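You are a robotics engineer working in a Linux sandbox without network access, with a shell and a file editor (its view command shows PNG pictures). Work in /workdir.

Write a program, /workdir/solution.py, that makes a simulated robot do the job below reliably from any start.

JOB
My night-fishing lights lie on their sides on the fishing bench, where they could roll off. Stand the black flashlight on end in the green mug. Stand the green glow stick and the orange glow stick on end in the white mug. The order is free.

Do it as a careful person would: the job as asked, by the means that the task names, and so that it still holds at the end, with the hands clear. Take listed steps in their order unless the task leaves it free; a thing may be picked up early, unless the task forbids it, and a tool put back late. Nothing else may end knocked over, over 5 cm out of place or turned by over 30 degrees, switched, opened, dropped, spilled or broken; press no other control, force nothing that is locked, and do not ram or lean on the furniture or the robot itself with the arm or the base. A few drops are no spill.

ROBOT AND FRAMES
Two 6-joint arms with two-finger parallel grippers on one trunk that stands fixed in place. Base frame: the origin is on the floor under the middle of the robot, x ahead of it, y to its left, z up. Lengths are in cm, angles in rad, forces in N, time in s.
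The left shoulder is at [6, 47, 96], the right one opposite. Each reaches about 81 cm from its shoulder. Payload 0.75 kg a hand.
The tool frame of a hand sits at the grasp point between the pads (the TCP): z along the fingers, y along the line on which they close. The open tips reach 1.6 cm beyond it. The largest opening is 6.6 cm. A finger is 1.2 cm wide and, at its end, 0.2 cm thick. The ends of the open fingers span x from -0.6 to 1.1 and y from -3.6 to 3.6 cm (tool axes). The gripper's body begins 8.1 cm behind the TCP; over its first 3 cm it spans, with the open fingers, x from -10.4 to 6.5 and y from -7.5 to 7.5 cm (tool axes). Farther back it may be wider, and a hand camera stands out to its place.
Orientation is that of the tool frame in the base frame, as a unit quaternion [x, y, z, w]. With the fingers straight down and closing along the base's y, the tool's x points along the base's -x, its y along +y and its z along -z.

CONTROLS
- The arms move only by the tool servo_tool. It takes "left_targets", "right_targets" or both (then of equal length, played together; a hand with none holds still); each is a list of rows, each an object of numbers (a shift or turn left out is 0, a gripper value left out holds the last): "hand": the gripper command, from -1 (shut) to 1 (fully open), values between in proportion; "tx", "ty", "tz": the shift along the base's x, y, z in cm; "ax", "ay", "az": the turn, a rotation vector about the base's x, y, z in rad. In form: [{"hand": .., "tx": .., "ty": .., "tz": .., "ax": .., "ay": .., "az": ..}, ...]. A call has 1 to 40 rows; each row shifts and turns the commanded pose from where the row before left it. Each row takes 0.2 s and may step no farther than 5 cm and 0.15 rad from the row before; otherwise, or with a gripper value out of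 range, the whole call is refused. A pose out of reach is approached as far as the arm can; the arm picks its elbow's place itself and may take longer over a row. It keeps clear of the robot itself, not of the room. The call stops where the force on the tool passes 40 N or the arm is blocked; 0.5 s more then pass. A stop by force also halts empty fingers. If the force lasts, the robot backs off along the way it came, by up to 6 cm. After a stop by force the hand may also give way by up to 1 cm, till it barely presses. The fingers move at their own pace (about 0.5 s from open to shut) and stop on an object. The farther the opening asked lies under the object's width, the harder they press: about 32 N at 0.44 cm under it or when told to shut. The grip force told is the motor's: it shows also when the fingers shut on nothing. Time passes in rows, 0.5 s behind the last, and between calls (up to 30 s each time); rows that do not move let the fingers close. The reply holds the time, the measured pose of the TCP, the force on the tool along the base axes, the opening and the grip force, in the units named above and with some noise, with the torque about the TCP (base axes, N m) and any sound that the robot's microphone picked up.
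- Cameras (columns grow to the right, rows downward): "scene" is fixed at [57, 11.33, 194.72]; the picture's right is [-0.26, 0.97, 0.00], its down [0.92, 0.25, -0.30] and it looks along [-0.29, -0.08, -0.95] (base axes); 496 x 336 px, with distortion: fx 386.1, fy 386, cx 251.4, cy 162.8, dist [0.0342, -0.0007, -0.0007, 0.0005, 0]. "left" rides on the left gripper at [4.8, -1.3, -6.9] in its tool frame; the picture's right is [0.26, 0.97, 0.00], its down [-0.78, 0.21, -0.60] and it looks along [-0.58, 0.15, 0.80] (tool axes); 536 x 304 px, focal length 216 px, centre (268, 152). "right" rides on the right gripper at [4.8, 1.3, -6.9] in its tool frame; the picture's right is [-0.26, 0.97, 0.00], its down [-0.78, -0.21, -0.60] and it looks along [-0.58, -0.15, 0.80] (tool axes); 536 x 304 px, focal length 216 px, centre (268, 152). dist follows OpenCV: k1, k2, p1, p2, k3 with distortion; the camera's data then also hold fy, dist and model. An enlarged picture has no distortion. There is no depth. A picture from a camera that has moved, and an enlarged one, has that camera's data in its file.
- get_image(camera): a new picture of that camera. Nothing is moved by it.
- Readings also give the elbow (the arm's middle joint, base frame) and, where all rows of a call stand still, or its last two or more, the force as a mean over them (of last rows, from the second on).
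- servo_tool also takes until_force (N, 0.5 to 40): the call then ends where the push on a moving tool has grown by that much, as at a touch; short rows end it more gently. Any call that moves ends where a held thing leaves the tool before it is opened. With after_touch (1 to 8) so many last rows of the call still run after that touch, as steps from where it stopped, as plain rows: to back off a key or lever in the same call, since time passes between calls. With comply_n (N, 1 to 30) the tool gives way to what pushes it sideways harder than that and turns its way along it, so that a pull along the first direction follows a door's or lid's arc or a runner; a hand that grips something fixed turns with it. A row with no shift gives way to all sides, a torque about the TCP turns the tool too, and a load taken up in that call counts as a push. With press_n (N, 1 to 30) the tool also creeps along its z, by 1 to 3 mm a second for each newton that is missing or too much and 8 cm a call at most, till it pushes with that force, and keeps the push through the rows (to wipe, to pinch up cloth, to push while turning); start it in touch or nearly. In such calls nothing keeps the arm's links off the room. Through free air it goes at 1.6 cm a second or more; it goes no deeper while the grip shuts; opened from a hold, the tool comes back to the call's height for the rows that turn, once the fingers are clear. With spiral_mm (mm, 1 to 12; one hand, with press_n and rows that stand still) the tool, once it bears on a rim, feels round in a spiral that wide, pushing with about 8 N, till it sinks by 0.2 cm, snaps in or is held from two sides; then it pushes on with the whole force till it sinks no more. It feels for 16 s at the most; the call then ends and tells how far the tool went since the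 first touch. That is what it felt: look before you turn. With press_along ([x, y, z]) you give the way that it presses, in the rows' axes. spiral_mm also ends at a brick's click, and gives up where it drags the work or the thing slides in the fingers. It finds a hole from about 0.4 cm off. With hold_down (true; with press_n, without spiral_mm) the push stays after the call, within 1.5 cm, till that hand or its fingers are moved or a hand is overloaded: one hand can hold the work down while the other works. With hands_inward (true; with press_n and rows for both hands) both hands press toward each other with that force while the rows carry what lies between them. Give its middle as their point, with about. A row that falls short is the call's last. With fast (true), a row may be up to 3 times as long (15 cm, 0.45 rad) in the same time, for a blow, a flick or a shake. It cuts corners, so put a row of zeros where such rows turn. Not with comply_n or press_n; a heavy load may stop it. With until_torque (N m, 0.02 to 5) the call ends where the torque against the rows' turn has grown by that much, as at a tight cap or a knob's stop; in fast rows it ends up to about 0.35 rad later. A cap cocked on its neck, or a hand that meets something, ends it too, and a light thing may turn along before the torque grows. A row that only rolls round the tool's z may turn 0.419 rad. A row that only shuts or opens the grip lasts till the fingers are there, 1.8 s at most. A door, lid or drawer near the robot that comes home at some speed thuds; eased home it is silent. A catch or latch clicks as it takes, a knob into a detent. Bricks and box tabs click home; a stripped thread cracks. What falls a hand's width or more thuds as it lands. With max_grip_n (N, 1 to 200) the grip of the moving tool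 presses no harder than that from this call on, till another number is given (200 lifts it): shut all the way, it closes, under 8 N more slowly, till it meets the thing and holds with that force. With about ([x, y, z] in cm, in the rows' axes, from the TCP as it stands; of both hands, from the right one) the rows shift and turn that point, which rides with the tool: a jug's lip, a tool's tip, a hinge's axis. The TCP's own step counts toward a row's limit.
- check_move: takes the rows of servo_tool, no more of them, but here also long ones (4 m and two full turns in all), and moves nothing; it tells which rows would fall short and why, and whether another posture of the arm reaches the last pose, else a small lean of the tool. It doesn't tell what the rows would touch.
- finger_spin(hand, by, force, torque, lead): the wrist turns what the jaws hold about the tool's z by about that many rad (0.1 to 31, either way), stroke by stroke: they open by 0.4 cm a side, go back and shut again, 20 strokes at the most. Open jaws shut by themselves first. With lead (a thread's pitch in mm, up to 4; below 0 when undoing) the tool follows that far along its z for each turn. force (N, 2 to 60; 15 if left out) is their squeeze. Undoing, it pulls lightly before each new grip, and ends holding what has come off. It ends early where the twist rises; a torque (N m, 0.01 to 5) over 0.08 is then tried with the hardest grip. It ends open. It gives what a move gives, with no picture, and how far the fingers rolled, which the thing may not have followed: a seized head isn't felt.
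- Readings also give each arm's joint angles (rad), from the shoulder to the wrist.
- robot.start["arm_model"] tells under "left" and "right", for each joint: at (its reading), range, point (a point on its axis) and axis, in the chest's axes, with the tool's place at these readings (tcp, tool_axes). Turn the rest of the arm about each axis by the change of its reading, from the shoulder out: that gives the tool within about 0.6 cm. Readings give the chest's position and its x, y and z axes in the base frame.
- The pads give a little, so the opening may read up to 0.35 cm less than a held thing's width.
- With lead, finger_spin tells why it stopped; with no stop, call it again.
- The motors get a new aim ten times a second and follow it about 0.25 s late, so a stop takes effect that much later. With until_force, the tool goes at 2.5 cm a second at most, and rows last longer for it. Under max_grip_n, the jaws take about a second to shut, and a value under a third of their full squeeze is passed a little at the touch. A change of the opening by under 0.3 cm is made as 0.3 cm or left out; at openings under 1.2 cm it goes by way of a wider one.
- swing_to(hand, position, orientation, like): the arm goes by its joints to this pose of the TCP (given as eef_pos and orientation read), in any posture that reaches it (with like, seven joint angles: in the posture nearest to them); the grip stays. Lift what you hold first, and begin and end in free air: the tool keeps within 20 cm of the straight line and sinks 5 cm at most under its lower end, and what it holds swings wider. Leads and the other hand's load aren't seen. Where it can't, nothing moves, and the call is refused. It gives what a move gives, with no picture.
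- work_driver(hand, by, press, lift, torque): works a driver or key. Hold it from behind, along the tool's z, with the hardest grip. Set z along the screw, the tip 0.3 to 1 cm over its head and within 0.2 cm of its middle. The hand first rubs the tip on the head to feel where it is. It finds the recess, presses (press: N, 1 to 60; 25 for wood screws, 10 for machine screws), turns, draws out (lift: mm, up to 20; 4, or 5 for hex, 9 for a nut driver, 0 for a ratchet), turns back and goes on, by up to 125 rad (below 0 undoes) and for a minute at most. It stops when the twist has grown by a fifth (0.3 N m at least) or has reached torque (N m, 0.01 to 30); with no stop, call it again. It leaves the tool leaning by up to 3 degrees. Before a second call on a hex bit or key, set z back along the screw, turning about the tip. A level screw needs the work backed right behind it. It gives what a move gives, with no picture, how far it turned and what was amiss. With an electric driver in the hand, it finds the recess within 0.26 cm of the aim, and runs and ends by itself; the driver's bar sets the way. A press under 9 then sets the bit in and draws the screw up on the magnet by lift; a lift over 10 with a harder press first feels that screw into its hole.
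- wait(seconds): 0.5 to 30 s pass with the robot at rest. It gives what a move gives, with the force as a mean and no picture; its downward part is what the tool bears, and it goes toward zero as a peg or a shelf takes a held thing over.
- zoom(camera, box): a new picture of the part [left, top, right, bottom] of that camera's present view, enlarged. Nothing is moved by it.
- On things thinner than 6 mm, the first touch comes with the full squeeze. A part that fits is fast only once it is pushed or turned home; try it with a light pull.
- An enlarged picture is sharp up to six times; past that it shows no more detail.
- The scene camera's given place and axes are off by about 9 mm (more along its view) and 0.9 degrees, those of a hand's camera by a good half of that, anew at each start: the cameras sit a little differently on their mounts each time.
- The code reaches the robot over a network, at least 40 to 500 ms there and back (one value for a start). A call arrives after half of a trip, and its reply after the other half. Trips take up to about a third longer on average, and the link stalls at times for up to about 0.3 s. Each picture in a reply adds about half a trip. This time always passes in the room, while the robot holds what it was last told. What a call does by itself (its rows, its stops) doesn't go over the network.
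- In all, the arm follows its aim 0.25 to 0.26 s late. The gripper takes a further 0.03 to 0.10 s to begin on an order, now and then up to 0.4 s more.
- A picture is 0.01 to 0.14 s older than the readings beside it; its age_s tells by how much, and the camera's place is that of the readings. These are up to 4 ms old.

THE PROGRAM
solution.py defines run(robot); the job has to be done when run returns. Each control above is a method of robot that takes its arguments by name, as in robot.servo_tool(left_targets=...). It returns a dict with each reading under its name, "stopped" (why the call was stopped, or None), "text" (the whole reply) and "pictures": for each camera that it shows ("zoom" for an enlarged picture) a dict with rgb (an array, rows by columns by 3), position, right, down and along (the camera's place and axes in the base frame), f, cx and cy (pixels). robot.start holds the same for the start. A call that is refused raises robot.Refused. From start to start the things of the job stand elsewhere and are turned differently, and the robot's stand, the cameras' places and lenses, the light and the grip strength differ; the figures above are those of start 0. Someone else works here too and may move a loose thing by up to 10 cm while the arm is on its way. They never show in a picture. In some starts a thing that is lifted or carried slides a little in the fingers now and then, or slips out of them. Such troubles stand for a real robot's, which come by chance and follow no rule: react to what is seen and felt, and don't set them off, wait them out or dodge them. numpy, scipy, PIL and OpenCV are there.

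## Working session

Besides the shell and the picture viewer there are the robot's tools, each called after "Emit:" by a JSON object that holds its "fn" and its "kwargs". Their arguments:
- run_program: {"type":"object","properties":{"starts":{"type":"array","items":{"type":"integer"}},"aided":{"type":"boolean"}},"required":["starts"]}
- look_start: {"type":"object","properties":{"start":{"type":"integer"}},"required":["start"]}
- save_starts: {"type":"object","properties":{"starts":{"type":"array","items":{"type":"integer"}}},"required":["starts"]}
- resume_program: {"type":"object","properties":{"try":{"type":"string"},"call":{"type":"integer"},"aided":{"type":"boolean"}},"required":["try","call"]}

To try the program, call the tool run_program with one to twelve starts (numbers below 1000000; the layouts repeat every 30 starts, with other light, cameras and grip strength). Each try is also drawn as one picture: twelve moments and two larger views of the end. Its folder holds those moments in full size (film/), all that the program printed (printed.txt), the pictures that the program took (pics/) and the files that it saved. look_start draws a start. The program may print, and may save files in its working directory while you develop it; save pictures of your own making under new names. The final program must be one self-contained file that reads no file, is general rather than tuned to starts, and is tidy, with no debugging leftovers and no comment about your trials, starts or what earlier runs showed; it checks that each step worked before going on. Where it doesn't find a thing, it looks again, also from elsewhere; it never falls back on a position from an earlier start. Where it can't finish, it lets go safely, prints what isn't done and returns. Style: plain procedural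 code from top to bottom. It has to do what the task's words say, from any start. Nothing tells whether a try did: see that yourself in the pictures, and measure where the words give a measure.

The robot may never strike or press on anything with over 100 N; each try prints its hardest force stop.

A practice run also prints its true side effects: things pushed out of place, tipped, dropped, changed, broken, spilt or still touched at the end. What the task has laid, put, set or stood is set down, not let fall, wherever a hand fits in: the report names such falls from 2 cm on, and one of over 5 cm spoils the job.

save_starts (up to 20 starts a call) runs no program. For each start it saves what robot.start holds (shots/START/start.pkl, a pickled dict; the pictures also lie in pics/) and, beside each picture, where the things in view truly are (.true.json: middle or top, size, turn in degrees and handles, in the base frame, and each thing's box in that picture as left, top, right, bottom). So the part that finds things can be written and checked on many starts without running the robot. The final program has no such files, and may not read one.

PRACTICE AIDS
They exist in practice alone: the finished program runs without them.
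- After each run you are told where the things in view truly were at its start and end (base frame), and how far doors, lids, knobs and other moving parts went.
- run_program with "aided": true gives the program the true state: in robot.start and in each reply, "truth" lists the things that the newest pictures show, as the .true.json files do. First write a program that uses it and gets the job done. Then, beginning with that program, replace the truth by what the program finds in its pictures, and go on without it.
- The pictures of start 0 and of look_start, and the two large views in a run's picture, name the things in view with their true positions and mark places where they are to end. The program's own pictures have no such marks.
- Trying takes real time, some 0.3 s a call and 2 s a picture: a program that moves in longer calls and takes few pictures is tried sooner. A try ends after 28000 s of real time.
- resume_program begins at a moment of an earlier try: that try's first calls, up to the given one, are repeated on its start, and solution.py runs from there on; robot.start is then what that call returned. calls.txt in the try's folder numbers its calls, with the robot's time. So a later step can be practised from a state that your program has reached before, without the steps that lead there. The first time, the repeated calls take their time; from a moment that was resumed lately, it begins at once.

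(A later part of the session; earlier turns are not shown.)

```bash
cd /workdir && ls && wc -l src/*.py solution.py && cat dev/build.sh
```

```text
__pycache__
dev
pics
runs
shots
solution.py
src
start0
   156 src/a_head.py
   310 src/b_vision.py
   307 src/c_plan.py
   128 src/d_motion.py
   265 src/e_survey.py
   323 src/f_job.py
  1559 solution.py
  3048 total
cd /workdir; if [ "$1" = dev ]; then cat src/*.py dev/wrap.py > solution.py; else cat src/*.py > solution.py; fi; python -m pyflakes solution.py 2>/dev/null; python -m py_compile solution.py
```

```bash
cd /workdir && cat src/a_head.py src/f_job.py
```

```text
"""Stand the flashlight in the green mug and both glow sticks in the white mug.

Each light is gripped near one end with the hand leaning back, so that a quarter
turn leaves it hanging upright with the hand camera looking down along it.  The
scene camera gives the rough layout; the hand camera guides the last centimetres.
Lengths are in cm and angles in rad.  A pose is a pair (position, rotation matrix).
"""
import itertools

import cv2
import numpy as np
from scipy.ndimage import map_coordinates
from scipy.spatial.transform import Rotation

UP = np.array([0.0, 0.0, 1.0])
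BENCH = 88.0
BENCH_AREA = (22.0, 76.0, -62.0, 58.0)
CLUTTER_AREA, CLUTTER_PLANE, CLUTTER_CELL = (22.0, 90.0, -90.0, 90.0), BENCH + 1.0, 0.5
# The heights allowed for big and for small things that are not part of the job, and the berth given to big ones.
TALL, LOW, BERTH = 38.0, 3.0, 1.4
# Where the bench doesn't show, all of it but a strip this wide along its edge is taken to hold big things.
FRONT_STRIP = 10.0
MUG_RADIUS, MUG_BORE = 3.9, 3.5
MUG_RIM, MUG_FLOOR = BENCH + 9.5, BENCH + 0.7

# The lights are prisms; radius is taken over the corners and rest is the height of the lying axis.
# They are approached with that opening and held at one of the slants, with the fingertips
# at one of the insets from the end that is to be the top (the best first).
# The hand feels its way down to dip below the grip as it was seen, and to sink below the mug's floor.
STICK = dict(cue="stick", length=14.0, radius=0.8, sides=6, rest=0.7, mug="white mug",
             opening=4.0, dip=1.5, sink=1.5, insets=(3.0, 4.0, 1.8), slants=np.radians([60, 53, 67, 46, 74, 80]))
LIGHTS = {
    "flashlight": dict(cue="flashlight", length=10.0, radius=2.0, sides=8, rest=1.9, mug="green mug",
                       opening=6.6, dip=0.25, sink=1.0, insets=(1.8,), slants=np.radians([52, 47, 57, 62])),
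    "green stick": STICK,
    "orange stick": STICK,
}
MUGS = ("green mug", "white mug")

SIDE = {"right": 1, "left": -1}
UPPER_ARM, UPPER_ARM_BEND, FOREARM, HAND_LENGTH = 30.59, 0.1974, 30.0, 20.0
TIP = np.array([0.3, 0.0, 1.6])
FULL_OPENING = 6.6
# The joints' ranges, less the stretched elbow and the straight wrist, where the arm loses its way.
JOINT_LOW = np.array([-3.05, -1.81, 0.28, -3.05, 0.25, -3.05])
JOINT_HIGH = np.array([3.05, 1.22, 3.10, 3.05, 2.19, 3.05])
# With the elbow bent less than this, the joints' friction alone can read as enough force to stop a move.
STIFF_ELBOW = 1.0
# A first guess at how far a joint's command has to lead before friction lets the joint move.
JOINT_PLAY = np.array([0.004, 0.016, 0.010, 0.004, 0.004, 0.004])
# The way in to a grip (tool axes), which keeps the light in view, and its length in the open and in a tight spot.
WAY_IN, RUN_INS = np.array([-0.2, 0.0, 1.0]), (14.0, 8.5)
LIFT = 13.0
# Heights over its final place at which a held light stops while the hand looks again.
HEIGHTS = (10.0, 6.0, 0.7)
# How much the fingers open to let go, and how often the bench is looked over and a light tried.
RELEASE, ROUNDS = 1.1, 24
# Sideways leans of the hand, which keep its wide body off a mug beside the light.
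ROLLS = (0.0, -0.18, 0.18, -0.36, 0.36, -0.52, 0.52, -0.66, 0.66)


# ---------------------------------------------------------------- geometry

def turn(vector):
    return Rotation.from_rotvec(vector).as_matrix()


def turn_vector(matrix):
    return Rotation.from_matrix(matrix).as_rotvec()


def unit(vector):
    return vector / np.linalg.norm(vector, axis=-1, keepdims=True)


def apart(first, second):
    """The level distance between two points."""
    return np.linalg.norm((first - second)[..., :2], axis=-1)


def level(heading):
    return np.stack([np.cos(heading), np.sin(heading), 0 * heading], -1)


def ring(radius, count=48, start=0.0):
    return radius * level(start + np.arange(count) * 2 * np.pi / count)


def place(pose, points):
    """Points of a body frame in the base frame."""
    return pose[0] + np.asarray(points) @ pose[1].T


def chain(outer, inner):
    return place(outer, inner[0]), outer[1] @ inner[1]


def inverse(pose):
    return -pose[1].T @ pose[0], pose[1].T


def lying(centre, heading):
    """Pose of a lying light: z runs along it and y across it, level with the bench."""
    along = level(heading)
    return np.array(centre, float), np.column_stack([-UP, np.cross(UP, along), along])


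def upright(foot, down, name, heading=0.0):
    """Pose of a light standing on its foot: z runs down along it and x toward the heading."""
    across = unit(np.cross(down, level(heading)))
    return foot - down * LIGHTS[name]["length"] / 2, np.column_stack([np.cross(across, down), across, down])


def light_corners(name, grown=0.0):
    light = LIGHTS[name]
    face, half = ring(light["radius"] + grown, light["sides"], np.pi / light["sides"]), light["length"] / 2 + grown
    return np.vstack([face - UP * half, face + UP * half])


def mug_corners(grown=0.0):
    """A mug's body; its frame is at the middle of the rim, with x toward the handle."""
    return np.vstack([ring(MUG_RADIUS + grown), ring(MUG_RADIUS + grown) - UP * (MUG_RIM - BENCH)])


def finger_corners(side, opening, back):
    """One finger in the tool frame, from its tip back to z = back."""
    corners = []
    for z in (TIP[2], back):
        depth = TIP[2] - z
        for x in (-0.2 - 0.35 * depth, 0.79 + 0.2 * depth):
            for y in (0.04 + 0.094 * depth, 0.17 + 0.45 * depth):
                corners.append([x, side * (opening / 2 + y), z])
    return np.array(corners)


def grip_pose(name, slant, inset, roll=0.0):
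    """The tool's pose in a light's frame: fingers at an angle to it, their tips inset from its top end."""
    light = LIGHTS[name]
    depth = min(0.6, light["rest"] - 0.5 * abs(np.cos(slant)) - 1.3 * light["radius"] * abs(np.sin(roll)))
    rotation = turn(roll * UP) @ turn([0, slant, 0])
    return np.array([depth, 0, inset - light["length"] / 2]) - rotation @ TIP, rotation


def backed(pose, distance):
    """A tool pose drawn back along its fingers."""
    return pose[0] - distance * pose[1][:, 2], pose[1]


def station(pose, distance):
    """A tool pose on the way in to a grip."""
    return place(pose, -distance * WAY_IN), pose[1]


def raised(pose, height):
    return pose[0] + height * UP, pose[1]


# ---------------------------------------------------------------- the job

def is_holding(arm):
    """Tell from the fingers' width whether the light is still between them."""
    if arm["held"] and abs(arm["width"] - (1.85 * LIGHTS[arm["held"][0]]["radius"] - 0.1)) > 0.55:
        print(f"The {arm['held'][0]} is not in the fingers.")
        arm["held"] = None
    return arm["held"] is not None


def see_lying(robot, arm, plan, light, reach):
    """Find the light ahead of the fingers, within reach of where it was; gives its pose or None."""
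    name, view = plan["name"], hand_view(robot, arm)
    pose, share, quality = fit_light(view, name, name, nearby(light, reach, 0.1), [1, 1, 0.4 + 0.4 * reach], 0.15, 14)
    pose = laid_level(pose, plan["inset"] - LIGHTS[name]["length"] / 2)
    moved = (chain(pose, plan["grip"])[0] - chain(light, plan["grip"])[0]) @ light[1]
    near = abs(moved[1]) < reach + 0.8 and np.linalg.norm(moved) < 4
    return pose if share > 0.3 and quality > 0.45 and near else None


def top_unmoved(view, name, pose):
    """Tell whether the top of a held light still shows where it was."""
    points, outward, cue = silhouette(view, pose, light_corners(name), name)
    top = points[:, 2] < 0.1 - LIGHTS[name]["length"] / 2
    offset, strength, visible = find_edges(view, pose, (points[top], outward[top], cue), 6)
    return np.sum((strength > 0.3) & (abs(offset) < 3)) >= 0.4 * visible.sum()


def fit_held(view, name, before):
    """Fit a held light in the tool frame, taking the least slide that explains the picture; or give None."""
    def fit(guesses, bonus):
        pose, share, quality = fit_light(view, name, name, guesses, [0.3, 0.12, 0.3], [0.025, 0.04], 12)
        return share + quality + bonus - 0.4 * (not top_unmoved(view, name, pose)), quality, pose

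    fits, pivot = [fit([before], 0.15)], place(inverse(before), TIP) * UP
    for angle in np.arange(-0.84, 0.4, 0.12) if fits[0][1] < 0.8 else ():
        position, rotation = chain(before, chain((pivot, turn(angle * before[1][1])), (-pivot, np.eye(3))))
        guesses = [(position + along * rotation[:, 2] + depth * np.cross([0, 1, 0], rotation[:, 2]), rotation)
                   for along in range(-3, 3) for depth in (-0.5, 0, 0.5)]
        fits.append(fit(guesses, -0.4 * abs(angle)))
    _, quality, pose = max(fits, key=lambda fit: fit[0])
    return pose if quality > 0.45 else None


def see_held(robot, arm, over_wood=False):
    """Find how the light sits in the fingers now; gives the view, with the light masked, and whether it did.

    The flashlight's foot can't be told from a dark background, so unless it is over wood only its top is checked.
    """
    (name, before), view = arm["held"], hand_view(robot, arm)
    from_tool = dict(view, pose=arm["mount"])
    if name == "flashlight" and not over_wood:
        pose = before if top_unmoved(from_tool, name, before) else None
    else:
        pose = fit_held(from_tool, name, before)
    arm.update(held=(name, pose or before), view=view)
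    hide(view, place(chain(tool_pose(arm), arm["held"][1]), light_corners(name, 0.1)))
    return view, pose is not None


def grasp(robot, arm, name, tool):
    """Feel down to a grip with the fingers close beside the light, and shut them; higher if they catch on the bench."""
    width = 2 * LIGHTS[name]["radius"]
    opening = min(arm["width"], width + RELEASE)
    set_fingers(robot, arm, opening)
    touch_down(robot, arm, tool, LIGHTS[name]["dip"], tool[1] @ WAY_IN)
    for _ in range(3):
        if set_fingers(robot, arm, 0) and arm["width"] < width + 0.2:
            return
        set_fingers(robot, arm, opening)
        follow(robot, arm, [raised(tool_pose(arm), 0.3)])
    set_fingers(robot, arm, 0)


def take(robot, world, arm, plan):
    """Grip a lying light and lift it; tells whether it sits well in the fingers."""
    name, light = plan["name"], plan["light"]
    world["tried"].append((name, arm["hand"], plan["slant"]))
    set_fingers(robot, arm, plan["opening"])
    if not swing(robot, world, arm, plan["start"]):
        return False
    for back, reach in zip((7.0, 3.0, 0.9), (2.5, 1.5, 1.0)):
        light = see_lying(robot, arm, plan, light, reach)
        if light is None:
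            print(f"The {name} is not where it was.")
            world["vacant"].append(plan["light"][0])
            return False
        tool = chain(light, plan["grip"])
        if not go_to(robot, arm, station(tool, back), 0.15 + 0.06 * back):
            print(f"The hand was held up on its way to the {name}.")
            return False
    grasp(robot, arm, name, tool)
    tool, arm["held"] = (tool_pose(arm)[0], tool[1]), (name, inverse(plan["grip"]))
    if is_holding(arm):
        del world["things"][name]
        arm["taken"] = tool, (tool[0] + plan["lift"], tool[1])
        follow(robot, arm, [raised(tool, 1.5), arm["taken"][1]], 1.5)
    if not is_holding(arm):
        return False
    see_held(robot, arm)
    depth, _, along = place(inverse(arm["held"][1]), TIP)
    return depth > -0.6 * LIGHTS[name]["radius"] and along > 0.7 - LIGHTS[name]["length"] / 2


def foot_of(tool, held):
    return place(chain(tool, held[1]), UP * LIGHTS[held[0]]["length"] / 2)


def release_pose(world, arm):
    """The tool pose, nearest to its present heading, that stands the held light in its mug.

    It is raised as far as is needed for the opening fingers to stay off the rim.
    """
    name, in_hand = arm["held"]
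    offset, down = stand_spot(world, name)
    centre = world["things"][LIGHTS[name]["mug"]][0]
    facing = chain(tool_pose(arm), in_hand)[1][:, 0]
    light = upright(centre + offset - UP * (MUG_RIM - MUG_FLOOR), down, name, np.arctan2(facing[1], facing[0]))
    tool = chain(light, inverse(in_hand))
    fingers = np.vstack([finger_corners(side, arm["width"] + RELEASE, back)
                         for side in (-1, 1) for back in np.arange(-4, 1.6, 0.2)])
    fingers = place(tool, fingers) - centre
    over_rim = fingers[np.hypot(fingers[:, 0], fingers[:, 1]) > MUG_BORE - 0.3]
    return raised(tool, max(0.0, 0.1 - over_rim[:, 2].min()))


def plan_looks(world, arm, hover):
    """Postures near the one over the mug that show the mug past the fingers and the held light against wood."""
    hand, name, looks = arm["hand"], arm["held"][0], []
    position, rotation, _ = arm_pose(hand, hover)
    ahead = unit(rotation[:, 2] * [1, 1, 0])
    aside, rim = np.cross(UP, ahead), world["things"][LIGHTS[name]["mug"]][0] + ring(MUG_RADIUS + 1.0)
    for back, side, rise, bow in itertools.product((0, 4, 8, 12), range(-12, 13, 4), (1, 5), (0, 0.25, 0.5)):
        tool = position - back * ahead + side * aside + rise * UP, turn(bow * aside) @ rotation
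        camera, foot, joints = chain(tool, arm["mount"]), foot_of(tool, arm["held"]), joints_for(hand, [tool])
        seen = np.mean(sample(arm["view"]["hidden"], project(dict(arm["view"], pose=camera), rim), 1.0) == 0)
        backdrop = camera[0] + (foot - camera[0]) * (BENCH + 1 - camera[0][2]) / (foot[2] - camera[0][2])
        plain = min(gap_to_things(world, backdrop[None])[0], min(backdrop[0], foot[0]) - world["clutter"]["edge"] - 2)
        if headroom(joints) > 0.08 and clearance(world, hand, joints, arm["width"], arm["held"])[0] > 2:
            score = min(seen, 0.9) + 0.08 * min(plain, 2) - 0.01 * (np.hypot(back, side) + rise) - 0.1 * bow
            score += min(headroom(joints), 0.28)
            looks.append((score, joints[0]))
    return [joints for _, joints in sorted(looks, key=lambda look: -look[0])]


def swing_to_first(robot, world, arm, goals):
    """Carry the held light to the first of some postures that it can get to."""
    return any(is_holding(arm) and swing(robot, world, arm, goal) for goal in goals[:4]) and is_holding(arm)


def find_hovers(world, arm):
    """The postures from which the held light can go into its mug; at a pinch, ones nearer to the joints' limits."""
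    return (plan_stands(world, arm["hand"], arm["held"], posture(arm))
            or plan_stands(world, arm["hand"], arm["held"], posture(arm), -0.04))


def find_mug_from_aside(robot, world, arm):
    """Carry the held light to where the hand sees its mug, from more sides if need be; gives its place or None."""
    hovers, eyes = find_hovers(world, arm), []
    while hovers and len(eyes) < 3:
        looks = [joints for joints in plan_looks(world, arm, hovers[0])
                 if all(np.linalg.norm(arm_pose(arm["hand"], joints)[0] - eye) > 9 for eye in eyes)]
        if not swing_to_first(robot, world, arm, looks):
            break
        eyes.append(tool_pose(arm)[0])
        centre = locate_mug(arm, see_held(robot, arm, True)[0], world, LIGHTS[arm["held"][0]]["mug"], 14)
        if centre is not None:
            return centre
    return None


def view_from_above(robot, world, arm):
    """The scene camera's view of a held stick, shifted so that the stick is where the hand has it; or None."""
    name, tool = arm["held"][0], tool_pose(arm)
    light, steps = chain(tool, arm["held"][1]), np.arange(-3, 3.1, 0.5)
    view = enlarge(robot, world, world["view"], light[0] - 4 * UP)
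    guesses = [(light[0] + shift, light[1]) for shift in itertools.product(steps, steps, [0])]
    seen, share, _ = fit_light(view, name, name, guesses, [0.6, 0.6, 0.1], 0.025, 8)
    foot = UP * LIGHTS[name]["length"] / 2
    view["pose"] = view["pose"][0] + place(light, foot) - place(seen, foot), view["pose"][1]
    hide(view, place(light, light_corners(name, 0.2)))
    for ball in hand_balls(arm["hand"], arm["width"]):
        hide(view, place(tool, ball[:3]) + ring(ball[3], 12))
    return view if share > 0.3 else None


def mug_below(robot, world, arm, view, reach, outside):
    """Find the mug under the held light; gives its place or None.

    The fingers that hold a stick hide most of the mug from the hand, so the view from above is tried first.
    """
    name = arm["held"][0]
    mug, fits = world["things"][LIGHTS[name]["mug"]], []
    above = view_from_above(robot, world, arm) if outside and name != "flashlight" else None
    for source in ([above] if above else []) + [view]:
        fits.append(fit_mug_below(source, mug, reach))
        if fits[-1][1] > 0.15 and fits[-1][2] > 0.55:
            return fits[-1][0][0]
    pose, share, quality = max(fits, key=lambda fit: fit[1])
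    return pose[0] if share > 0.12 and quality > 0.45 else None


def lower_into_mug(robot, world, arm):
    """Lower the held light into the mug below it, looking at both on the way; tells whether it got down."""
    name = arm["held"][0]
    mug, heights, reach = LIGHTS[name]["mug"], list(HEIGHTS), 4.5
    for _ in range(len(HEIGHTS) + 3):
        foot = foot_of(tool_pose(arm), arm["held"])
        outside = foot[2] > MUG_RIM - 1
        view, known = see_held(robot, arm)
        risen = foot_of(tool_pose(arm), arm["held"])[2] - foot[2]
        if (outside and not known) or (not outside and risen > 1.2):
            print(f"The {name} has slid in the fingers.")
            return False
        centre = mug_below(robot, world, arm, view, reach, outside)
        if centre is not None:
            carry_along(world, mug, centre)
        elif outside:
            print(f"The {mug} doesn't show below the {name}.")
            return False
        tool, reach = release_pose(world, arm), 1.2
        off = foot_of(tool_pose(arm), arm["held"]) - foot_of(tool, arm["held"])
        astray = np.linalg.norm(off[:2])
        if astray > 5 or np.linalg.norm(turn_vector(tool[1] @ tool_pose(arm)[1].T)) > 0.3:
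            return False
        height = off[2] if astray > (2.0 if heights[0] == HEIGHTS[0] else 0.9) else heights.pop(0)
        if not (go_to(robot, arm, raised(tool, height)) and is_holding(arm)):
            print(f"The {name} did not get into the {mug}.")
            return False
        if not heights:
            touch_down(robot, arm, tool, LIGHTS[name]["sink"])
            return True
    return False


def stand(robot, world, arm):
    """Carry the held light to its mug and stand it in there; tells whether it was seen standing."""
    name, tried = arm["held"][0], []
    for _ in range(4):
        centre = find_mug_from_aside(robot, world, arm)
        if centre is not None:
            carry_along(world, LIGHTS[name]["mug"], centre)
        elif len(tried) > 1 or not is_holding(arm):
            return False
        hovers = find_hovers(world, arm)
        hovers.sort(key=lambda joints: sum(abs(joints - other).max() < 0.25 for other in tried))
        if not swing_to_first(robot, world, arm, hovers):
            return False
        tried.append(posture(arm))
        if lower_into_mug(robot, world, arm):
            let_go(robot, arm)
            world["placed"].append(name)
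            return note_if_standing(arm, hand_view(robot, arm), world, name)
        if is_holding(arm):
            depth = MUG_RIM - foot_of(tool_pose(arm), arm["held"])[2]
            follow(robot, arm, [raised(tool_pose(arm), max(0.5, depth + 3))], 1.0)
        if not is_holding(arm):
            return False
    return False


def let_go(robot, arm):
    """Open the fingers a little and draw them back from what they held."""
    set_fingers(robot, arm, arm["width"] + RELEASE)
    arm["held"] = None
    follow(robot, arm, [backed(tool_pose(arm), 5)], 0.8)
    set_fingers(robot, arm, FULL_OPENING)


def lay_down(robot, world, arm):
    """Lay the held light where it is easy to take up again, else where it was taken, else straight down."""
    lays = itertools.islice(plan_lays(world, arm["hand"], arm["held"], arm["taken"][0][0]), 6)
    for tool, above in [(tool, raised(tool, LIFT)) for tool in lays] + [arm["taken"]]:
        if is_holding(arm) and swing(robot, world, arm, joints_for(arm["hand"], [above])[0]):
            break
    else:
        tool = tool_pose(arm)
    if is_holding(arm):
        height = place(chain(tool, arm["held"][1]), light_corners(arm["held"][0]))[:, 2].min() - BENCH
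        tool = raised(tool, max(0.0, -height - 0.3))
        go_to(robot, arm, raised(tool, 1.2))
        touch_down(robot, arm, tool, 0.75 + max(0.0, height))
        let_go(robot, arm)


def withdraw(robot, world, arm):
    """Bring an empty hand back from wherever it stopped."""
    position, rotation = tool_pose(arm)
    if position[2] < MUG_RIM:
        set_fingers(robot, arm, arm["width"] + RELEASE)
        follow(robot, arm, [backed((position, rotation), min(12, (position[2] - MUG_RIM - 2) / rotation[2, 2]))], 1.5)
    park(robot, world, arm)
    set_fingers(robot, arm, FULL_OPENING)


def run(robot):
    arms = {hand: make_arm(robot, hand) for hand in SIDE}
    world = dict(things={}, placed=[], standing=[], tried=[], vacant=[], slack=0.0, scene_shift=np.zeros(3))
    for hand, arm in arms.items():
        calibrate_mount(make_view(robot.start["pictures"][hand]), arm)
        follow(robot, arm, [park_pose(hand)], 4)
    calibrated, idle = False, 0
    for _ in range(ROUNDS):
        survey(robot, world)
        calibrated = calibrated or calibrate_scene(robot, world, arms)
        search_by_hand(robot, world, arms)
        plan = plan_next(world)
        idle = 0 if plan else idle + 1
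        if len(world["standing"]) == len(LIGHTS) or idle == 3:
            break
        if plan is not None:
            arm = arms[plan["hand"]]
            if take(robot, world, arm, plan) and plan["direct"]:
                stand(robot, world, arm)
            if is_holding(arm):
                lay_down(robot, world, arm)
            withdraw(robot, world, arm)
    for name, light in LIGHTS.items():
        if name in world["standing"]:
            print(f"The {name} stands in the {light['mug']}.")
        else:
            print(f"Not done: the {name} does not stand in the {light['mug']}.")
```

```bash
cd /workdir && cat dev/t_above.py; timeout 550 python dev/t_above.py '02*' 2>&1 | tail -80
```

```text
"""scene-camera fallback against truth and the hand's own fit"""
import sys; exec(open('/workdir/dev/load.py').read()); ims=[]
for d in sorted(glob.glob(f'/workdir/runs/{sys.argv[1]}')):
    L=pickle.load(open(d+'/log.pkl','rb')); S=pickle.load(open(d+'/states.pkl','rb'))
    base=[make_view(l[2]['pictures']['scene']) for l in L[1:8] if l[0]=='get_image'][0]
    for s in S:
        if s['fn']!='view_from_above': continue
        i,arm=s['i'],s['arm']; W=dict(things=s['things'],scene_shift=s['shift'],view=base); name=arm['held'][0]
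        keep={}; f0=fit_light
        def fit_light(v,*a): r=f0(v,*a); keep.update(r=r,px=project(v,place(r[0],light_corners(name))),v=v); return r
        v=view_from_above(Replay(L,i),W,arm); fit_light=f0
        light=chain(tool_pose(arm),arm['held'][1]); T=L[i-1][2]['truth']+L[i][2].get('truth',[])
        t=min([t for t in T if t['name']=='glow stick'],key=lambda t:np.linalg.norm(t['centre']-light[0]))
        ms=[np.array(t['centre'])-1.87*level(np.radians(t['yaw'])) for t in T if t['name']=='mug']; mug=W['things']['white mug']
        tm=min(ms,key=lambda c:apart(c,mug[0])); ax=np.array(t['centre']); 
        im=keep['v']['rgb'].copy(); cv2.polylines(im,[cv2.convexHull((keep['px']*8).astype(np.int32))],True,(0,0,255),1,cv2.LINE_AA,3); txt=f"{d[-6:]}:{i} {keep['r'][1]:.2f}"
        if v is not None:
            pose,sh,q=fit_mug_below(v,mug,4.5); e=((ax-tm)-(light[0]-pose[0]))[:2]
            cv2.drawContours(im,cv2.findContours(v['hidden'],cv2.RETR_LIST,cv2.CHAIN_APPROX_NONE)[0],-1,(0,120,255),1); drawhull(im,v,pose,mug_corners()); txt+=f' mug {sh:.2f}/{q:.2f} err {e[0]:.1f},{e[1]:.1f}'
        print(txt,'h',round(light[0][2]-95.7,1)); im=im[:,80:416].copy(); cv2.putText(im,txt.replace('0.','.'),(3,14),0,.42,(255,255,255),3); cv2.putText(im,txt.replace('0.','.'),(3,14),0,.42,(0,0,0),1); ims.append(im)
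a=int(sys.argv[2]) if len(sys.argv)>2 else 0
tile(ims[a:a+15],5)
art121:163 0.56 mug 0.54/1.00 err -0.1,-0.0 h 10.4
art126:81 0.65 mug 0.43/0.63 err 0.1,0.2 h 12.0
art126:85 0.73 mug 0.39/0.61 err -0.0,0.3 h 11.2
art126:137 0.81 mug 0.40/0.49 err 0.0,0.0 h 16.8
art126:141 0.81 mug 0.39/0.53 err 0.6,0.3 h 9.8
art132:37 0.53 mug 0.51/0.66 err -0.2,-0.0 h 12.0
art132:41 0.59 mug 0.44/0.63 err 0.2,-0.0 h 10.4
art132:93 0.68 mug 0.50/0.59 err 0.1,0.1 h 16.4
art132:96 0.84 mug 0.48/0.58 err -0.1,0.0 h 9.9
art141:33 0.79 mug 0.44/0.61 err 0.2,-0.2 h 12.7
art141:38 0.90 mug 0.37/0.49 err 0.1,-0.1 h 10.7
art141:135 0.53 mug 0.45/0.69 err 0.4,-0.2 h 16.6
art141:138 0.53 mug 0.38/0.70 err 0.3,-0.2 h 10.1
art146:35 0.69 mug 0.37/0.54 err -0.1,0.2 h 11.2
art146:38 0.83 mug 0.37/0.54 err 0.0,0.3 h 10.1
art146:146 0.90 mug 0.39/0.51 err 0.2,0.0 h 16.6
art146:149 0.48 mug 0.48/0.61 err -0.2,0.2 h 9.8
tart26:33 0.66 mug 0.37/0.89 err 0.1,0.3 h 11.2
tart26:36 0.68 mug 0.33/0.83 err -0.0,0.3 h 10.0
tart26:121 0.62 mug 0.55/0.77 err 0.2,0.0 h 17.0
tart26:125 0.64 mug 0.56/0.77 err 0.5,0.3 h 9.9
start9:51 0.76 mug 0.45/0.89 err 0.2,0.0 h 12.7
start9:56 0.64 mug 0.41/0.88 err 0.2,-0.1 h 10.6
start9:99 0.79 mug 0.54/0.65 err -0.2,-0.1 h 11.8
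start9:103 0.75 mug 0.55/0.67 err -0.2,-0.1 h 10.4
art150:77 0.42 mug 0.27/0.69 err -0.1,-0.4 h 11.3
art150:82 0.39 mug 0.21/0.54 err -0.0,-0.4 h 9.4
art150:86 0.44 mug 0.41/0.80 err -0.1,-0.5 h 9.2
art150:90 0.35 mug 0.19/0.56 err -0.2,-0.5 h 9.2
art150:133 0.70 mug 0.48/0.63 err -0.0,0.0 h 11.9
art150:138 0.76 mug 0.45/0.59 err -0.0,0.0 h 10.4
art152:34 0.69 mug 0.34/0.72 err -0.2,0.0 h 10.3
art152:38 0.61 mug 0.32/0.62 err -0.1,0.0 h 10.2
art152:134 0.68 mug 0.37/0.46 err -0.3,-0.0 h 11.7
art152:138 0.68 mug 0.36/0.46 err -0.3,-0.0 h 10.2
art153:48 0.58 mug 0.48/0.94 err -0.2,-0.2 h 11.6
art153:51 0.59 mug 0.42/0.94 err -0.1,-0.2 h 10.0
art153:145 0.68 mug 0.49/0.64 err -0.0,-0.2 h 16.2
art153:149 0.69 mug 0.52/0.70 err 0.4,-0.5 h 16.1
art153:154 0.62 mug 0.45/0.67 err 0.3,-0.2 h 10.0
art154:99 0.73 mug 0.33/0.83 err -0.0,0.6 h 11.7
art154:102 0.63 mug 0.22/0.80 err -0.1,0.6 h 10.0
art154:148 0.70 mug 0.51/0.63 err -0.1,-0.4 h 11.0
art154:152 0.75 mug 0.47/0.57 err 0.0,-0.4 h 10.4
art155:34 0.27 h 14.2
art155:37 0.47 mug 0.48/0.69 err 0.3,-0.0 h 10.0
art155:96 0.75 mug 0.50/0.64 err 0.1,0.1 h 16.6
art155:101 0.69 mug 0.50/0.65 err 0.0,0.2 h 9.9
art157:35 0.66 mug 0.60/0.68 err -0.4,-0.4 h 11.9
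art157:39 0.64 mug 0.58/0.69 err -0.3,-0.5 h 10.3
art157:155 0.80 mug 0.48/0.70 err 0.6,0.0 h 15.7
art157:158 0.62 mug 0.45/0.72 err 0.6,0.1 h 10.0
art158:50 0.60 mug 0.27/0.72 err -0.0,0.2 h 12.3
art158:53 0.60 mug 0.31/0.73 err 0.0,0.2 h 10.4
art158:142 0.73 mug 0.56/0.63 err -0.3,0.3 h 16.8
art158:146 0.84 mug 0.55/0.75 err -0.0,0.2 h 10.4
art160:33 0.48 mug 0.45/0.59 err 0.1,0.4 h 12.5
art160:36 0.47 mug 0.46/0.59 err 0.0,0.4 h 10.6
art160:81 0.85 mug 0.37/0.63 err 0.2,-0.4 h 17.0
art160:85 0.73 mug 0.37/0.50 err 0.3,-0.5 h 9.7
art160:89 0.61 mug 0.37/0.53 err 0.4,0.4 h 9.9
art161:78 0.78 mug 0.41/0.78 err -0.3,0.1 h 11.9
art161:82 0.71 mug 0.44/0.74 err -0.3,0.2 h 10.2
art161:129 0.70 mug 0.50/0.94 err -0.0,0.4 h 16.9
art161:134 0.68 mug 0.57/0.83 err 0.1,0.2 h 9.9
art163:82 0.76 mug 0.39/0.68 err 0.3,-0.3 h 12.7
art163:87 0.74 mug 0.40/0.70 err 0.4,-0.2 h 11.1
art163:162 0.67 mug 0.44/0.85 err 0.3,-0.0 h 17.4
art163:166 0.61 mug 0.47/0.76 err 0.2,-0.1 h 10.1
art164:66 0.65 mug 0.34/0.55 err -0.2,-0.3 h 12.3
art164:70 0.71 mug 0.39/0.56 err -0.1,-0.1 h 10.7
art164:109 0.32 mug 0.29/0.40 err 0.0,-0.5 h 12.8
art164:115 0.77 mug 0.37/0.45 err 0.1,0.4 h 12.8
art164:121 0.79 mug 0.32/0.39 err -0.2,0.3 h 13.3
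art164:127 0.63 mug 0.33/0.42 err -0.1,0.2 h 13.4
art164:130 0.62 mug 0.34/0.44 err -0.1,0.2 h 11.5
art165:36 0.69 mug 0.37/0.58 err -0.3,0.1 h 11.2
art165:39 0.71 mug 0.37/0.71 err -0.7,0.1 h 10.3
art165:169 0.59 mug 0.43/0.65 err 0.3,0.4 h 16.9
art165:172 0.37 mug 0.45/0.63 err 0.4,0.2 h 10.1
```

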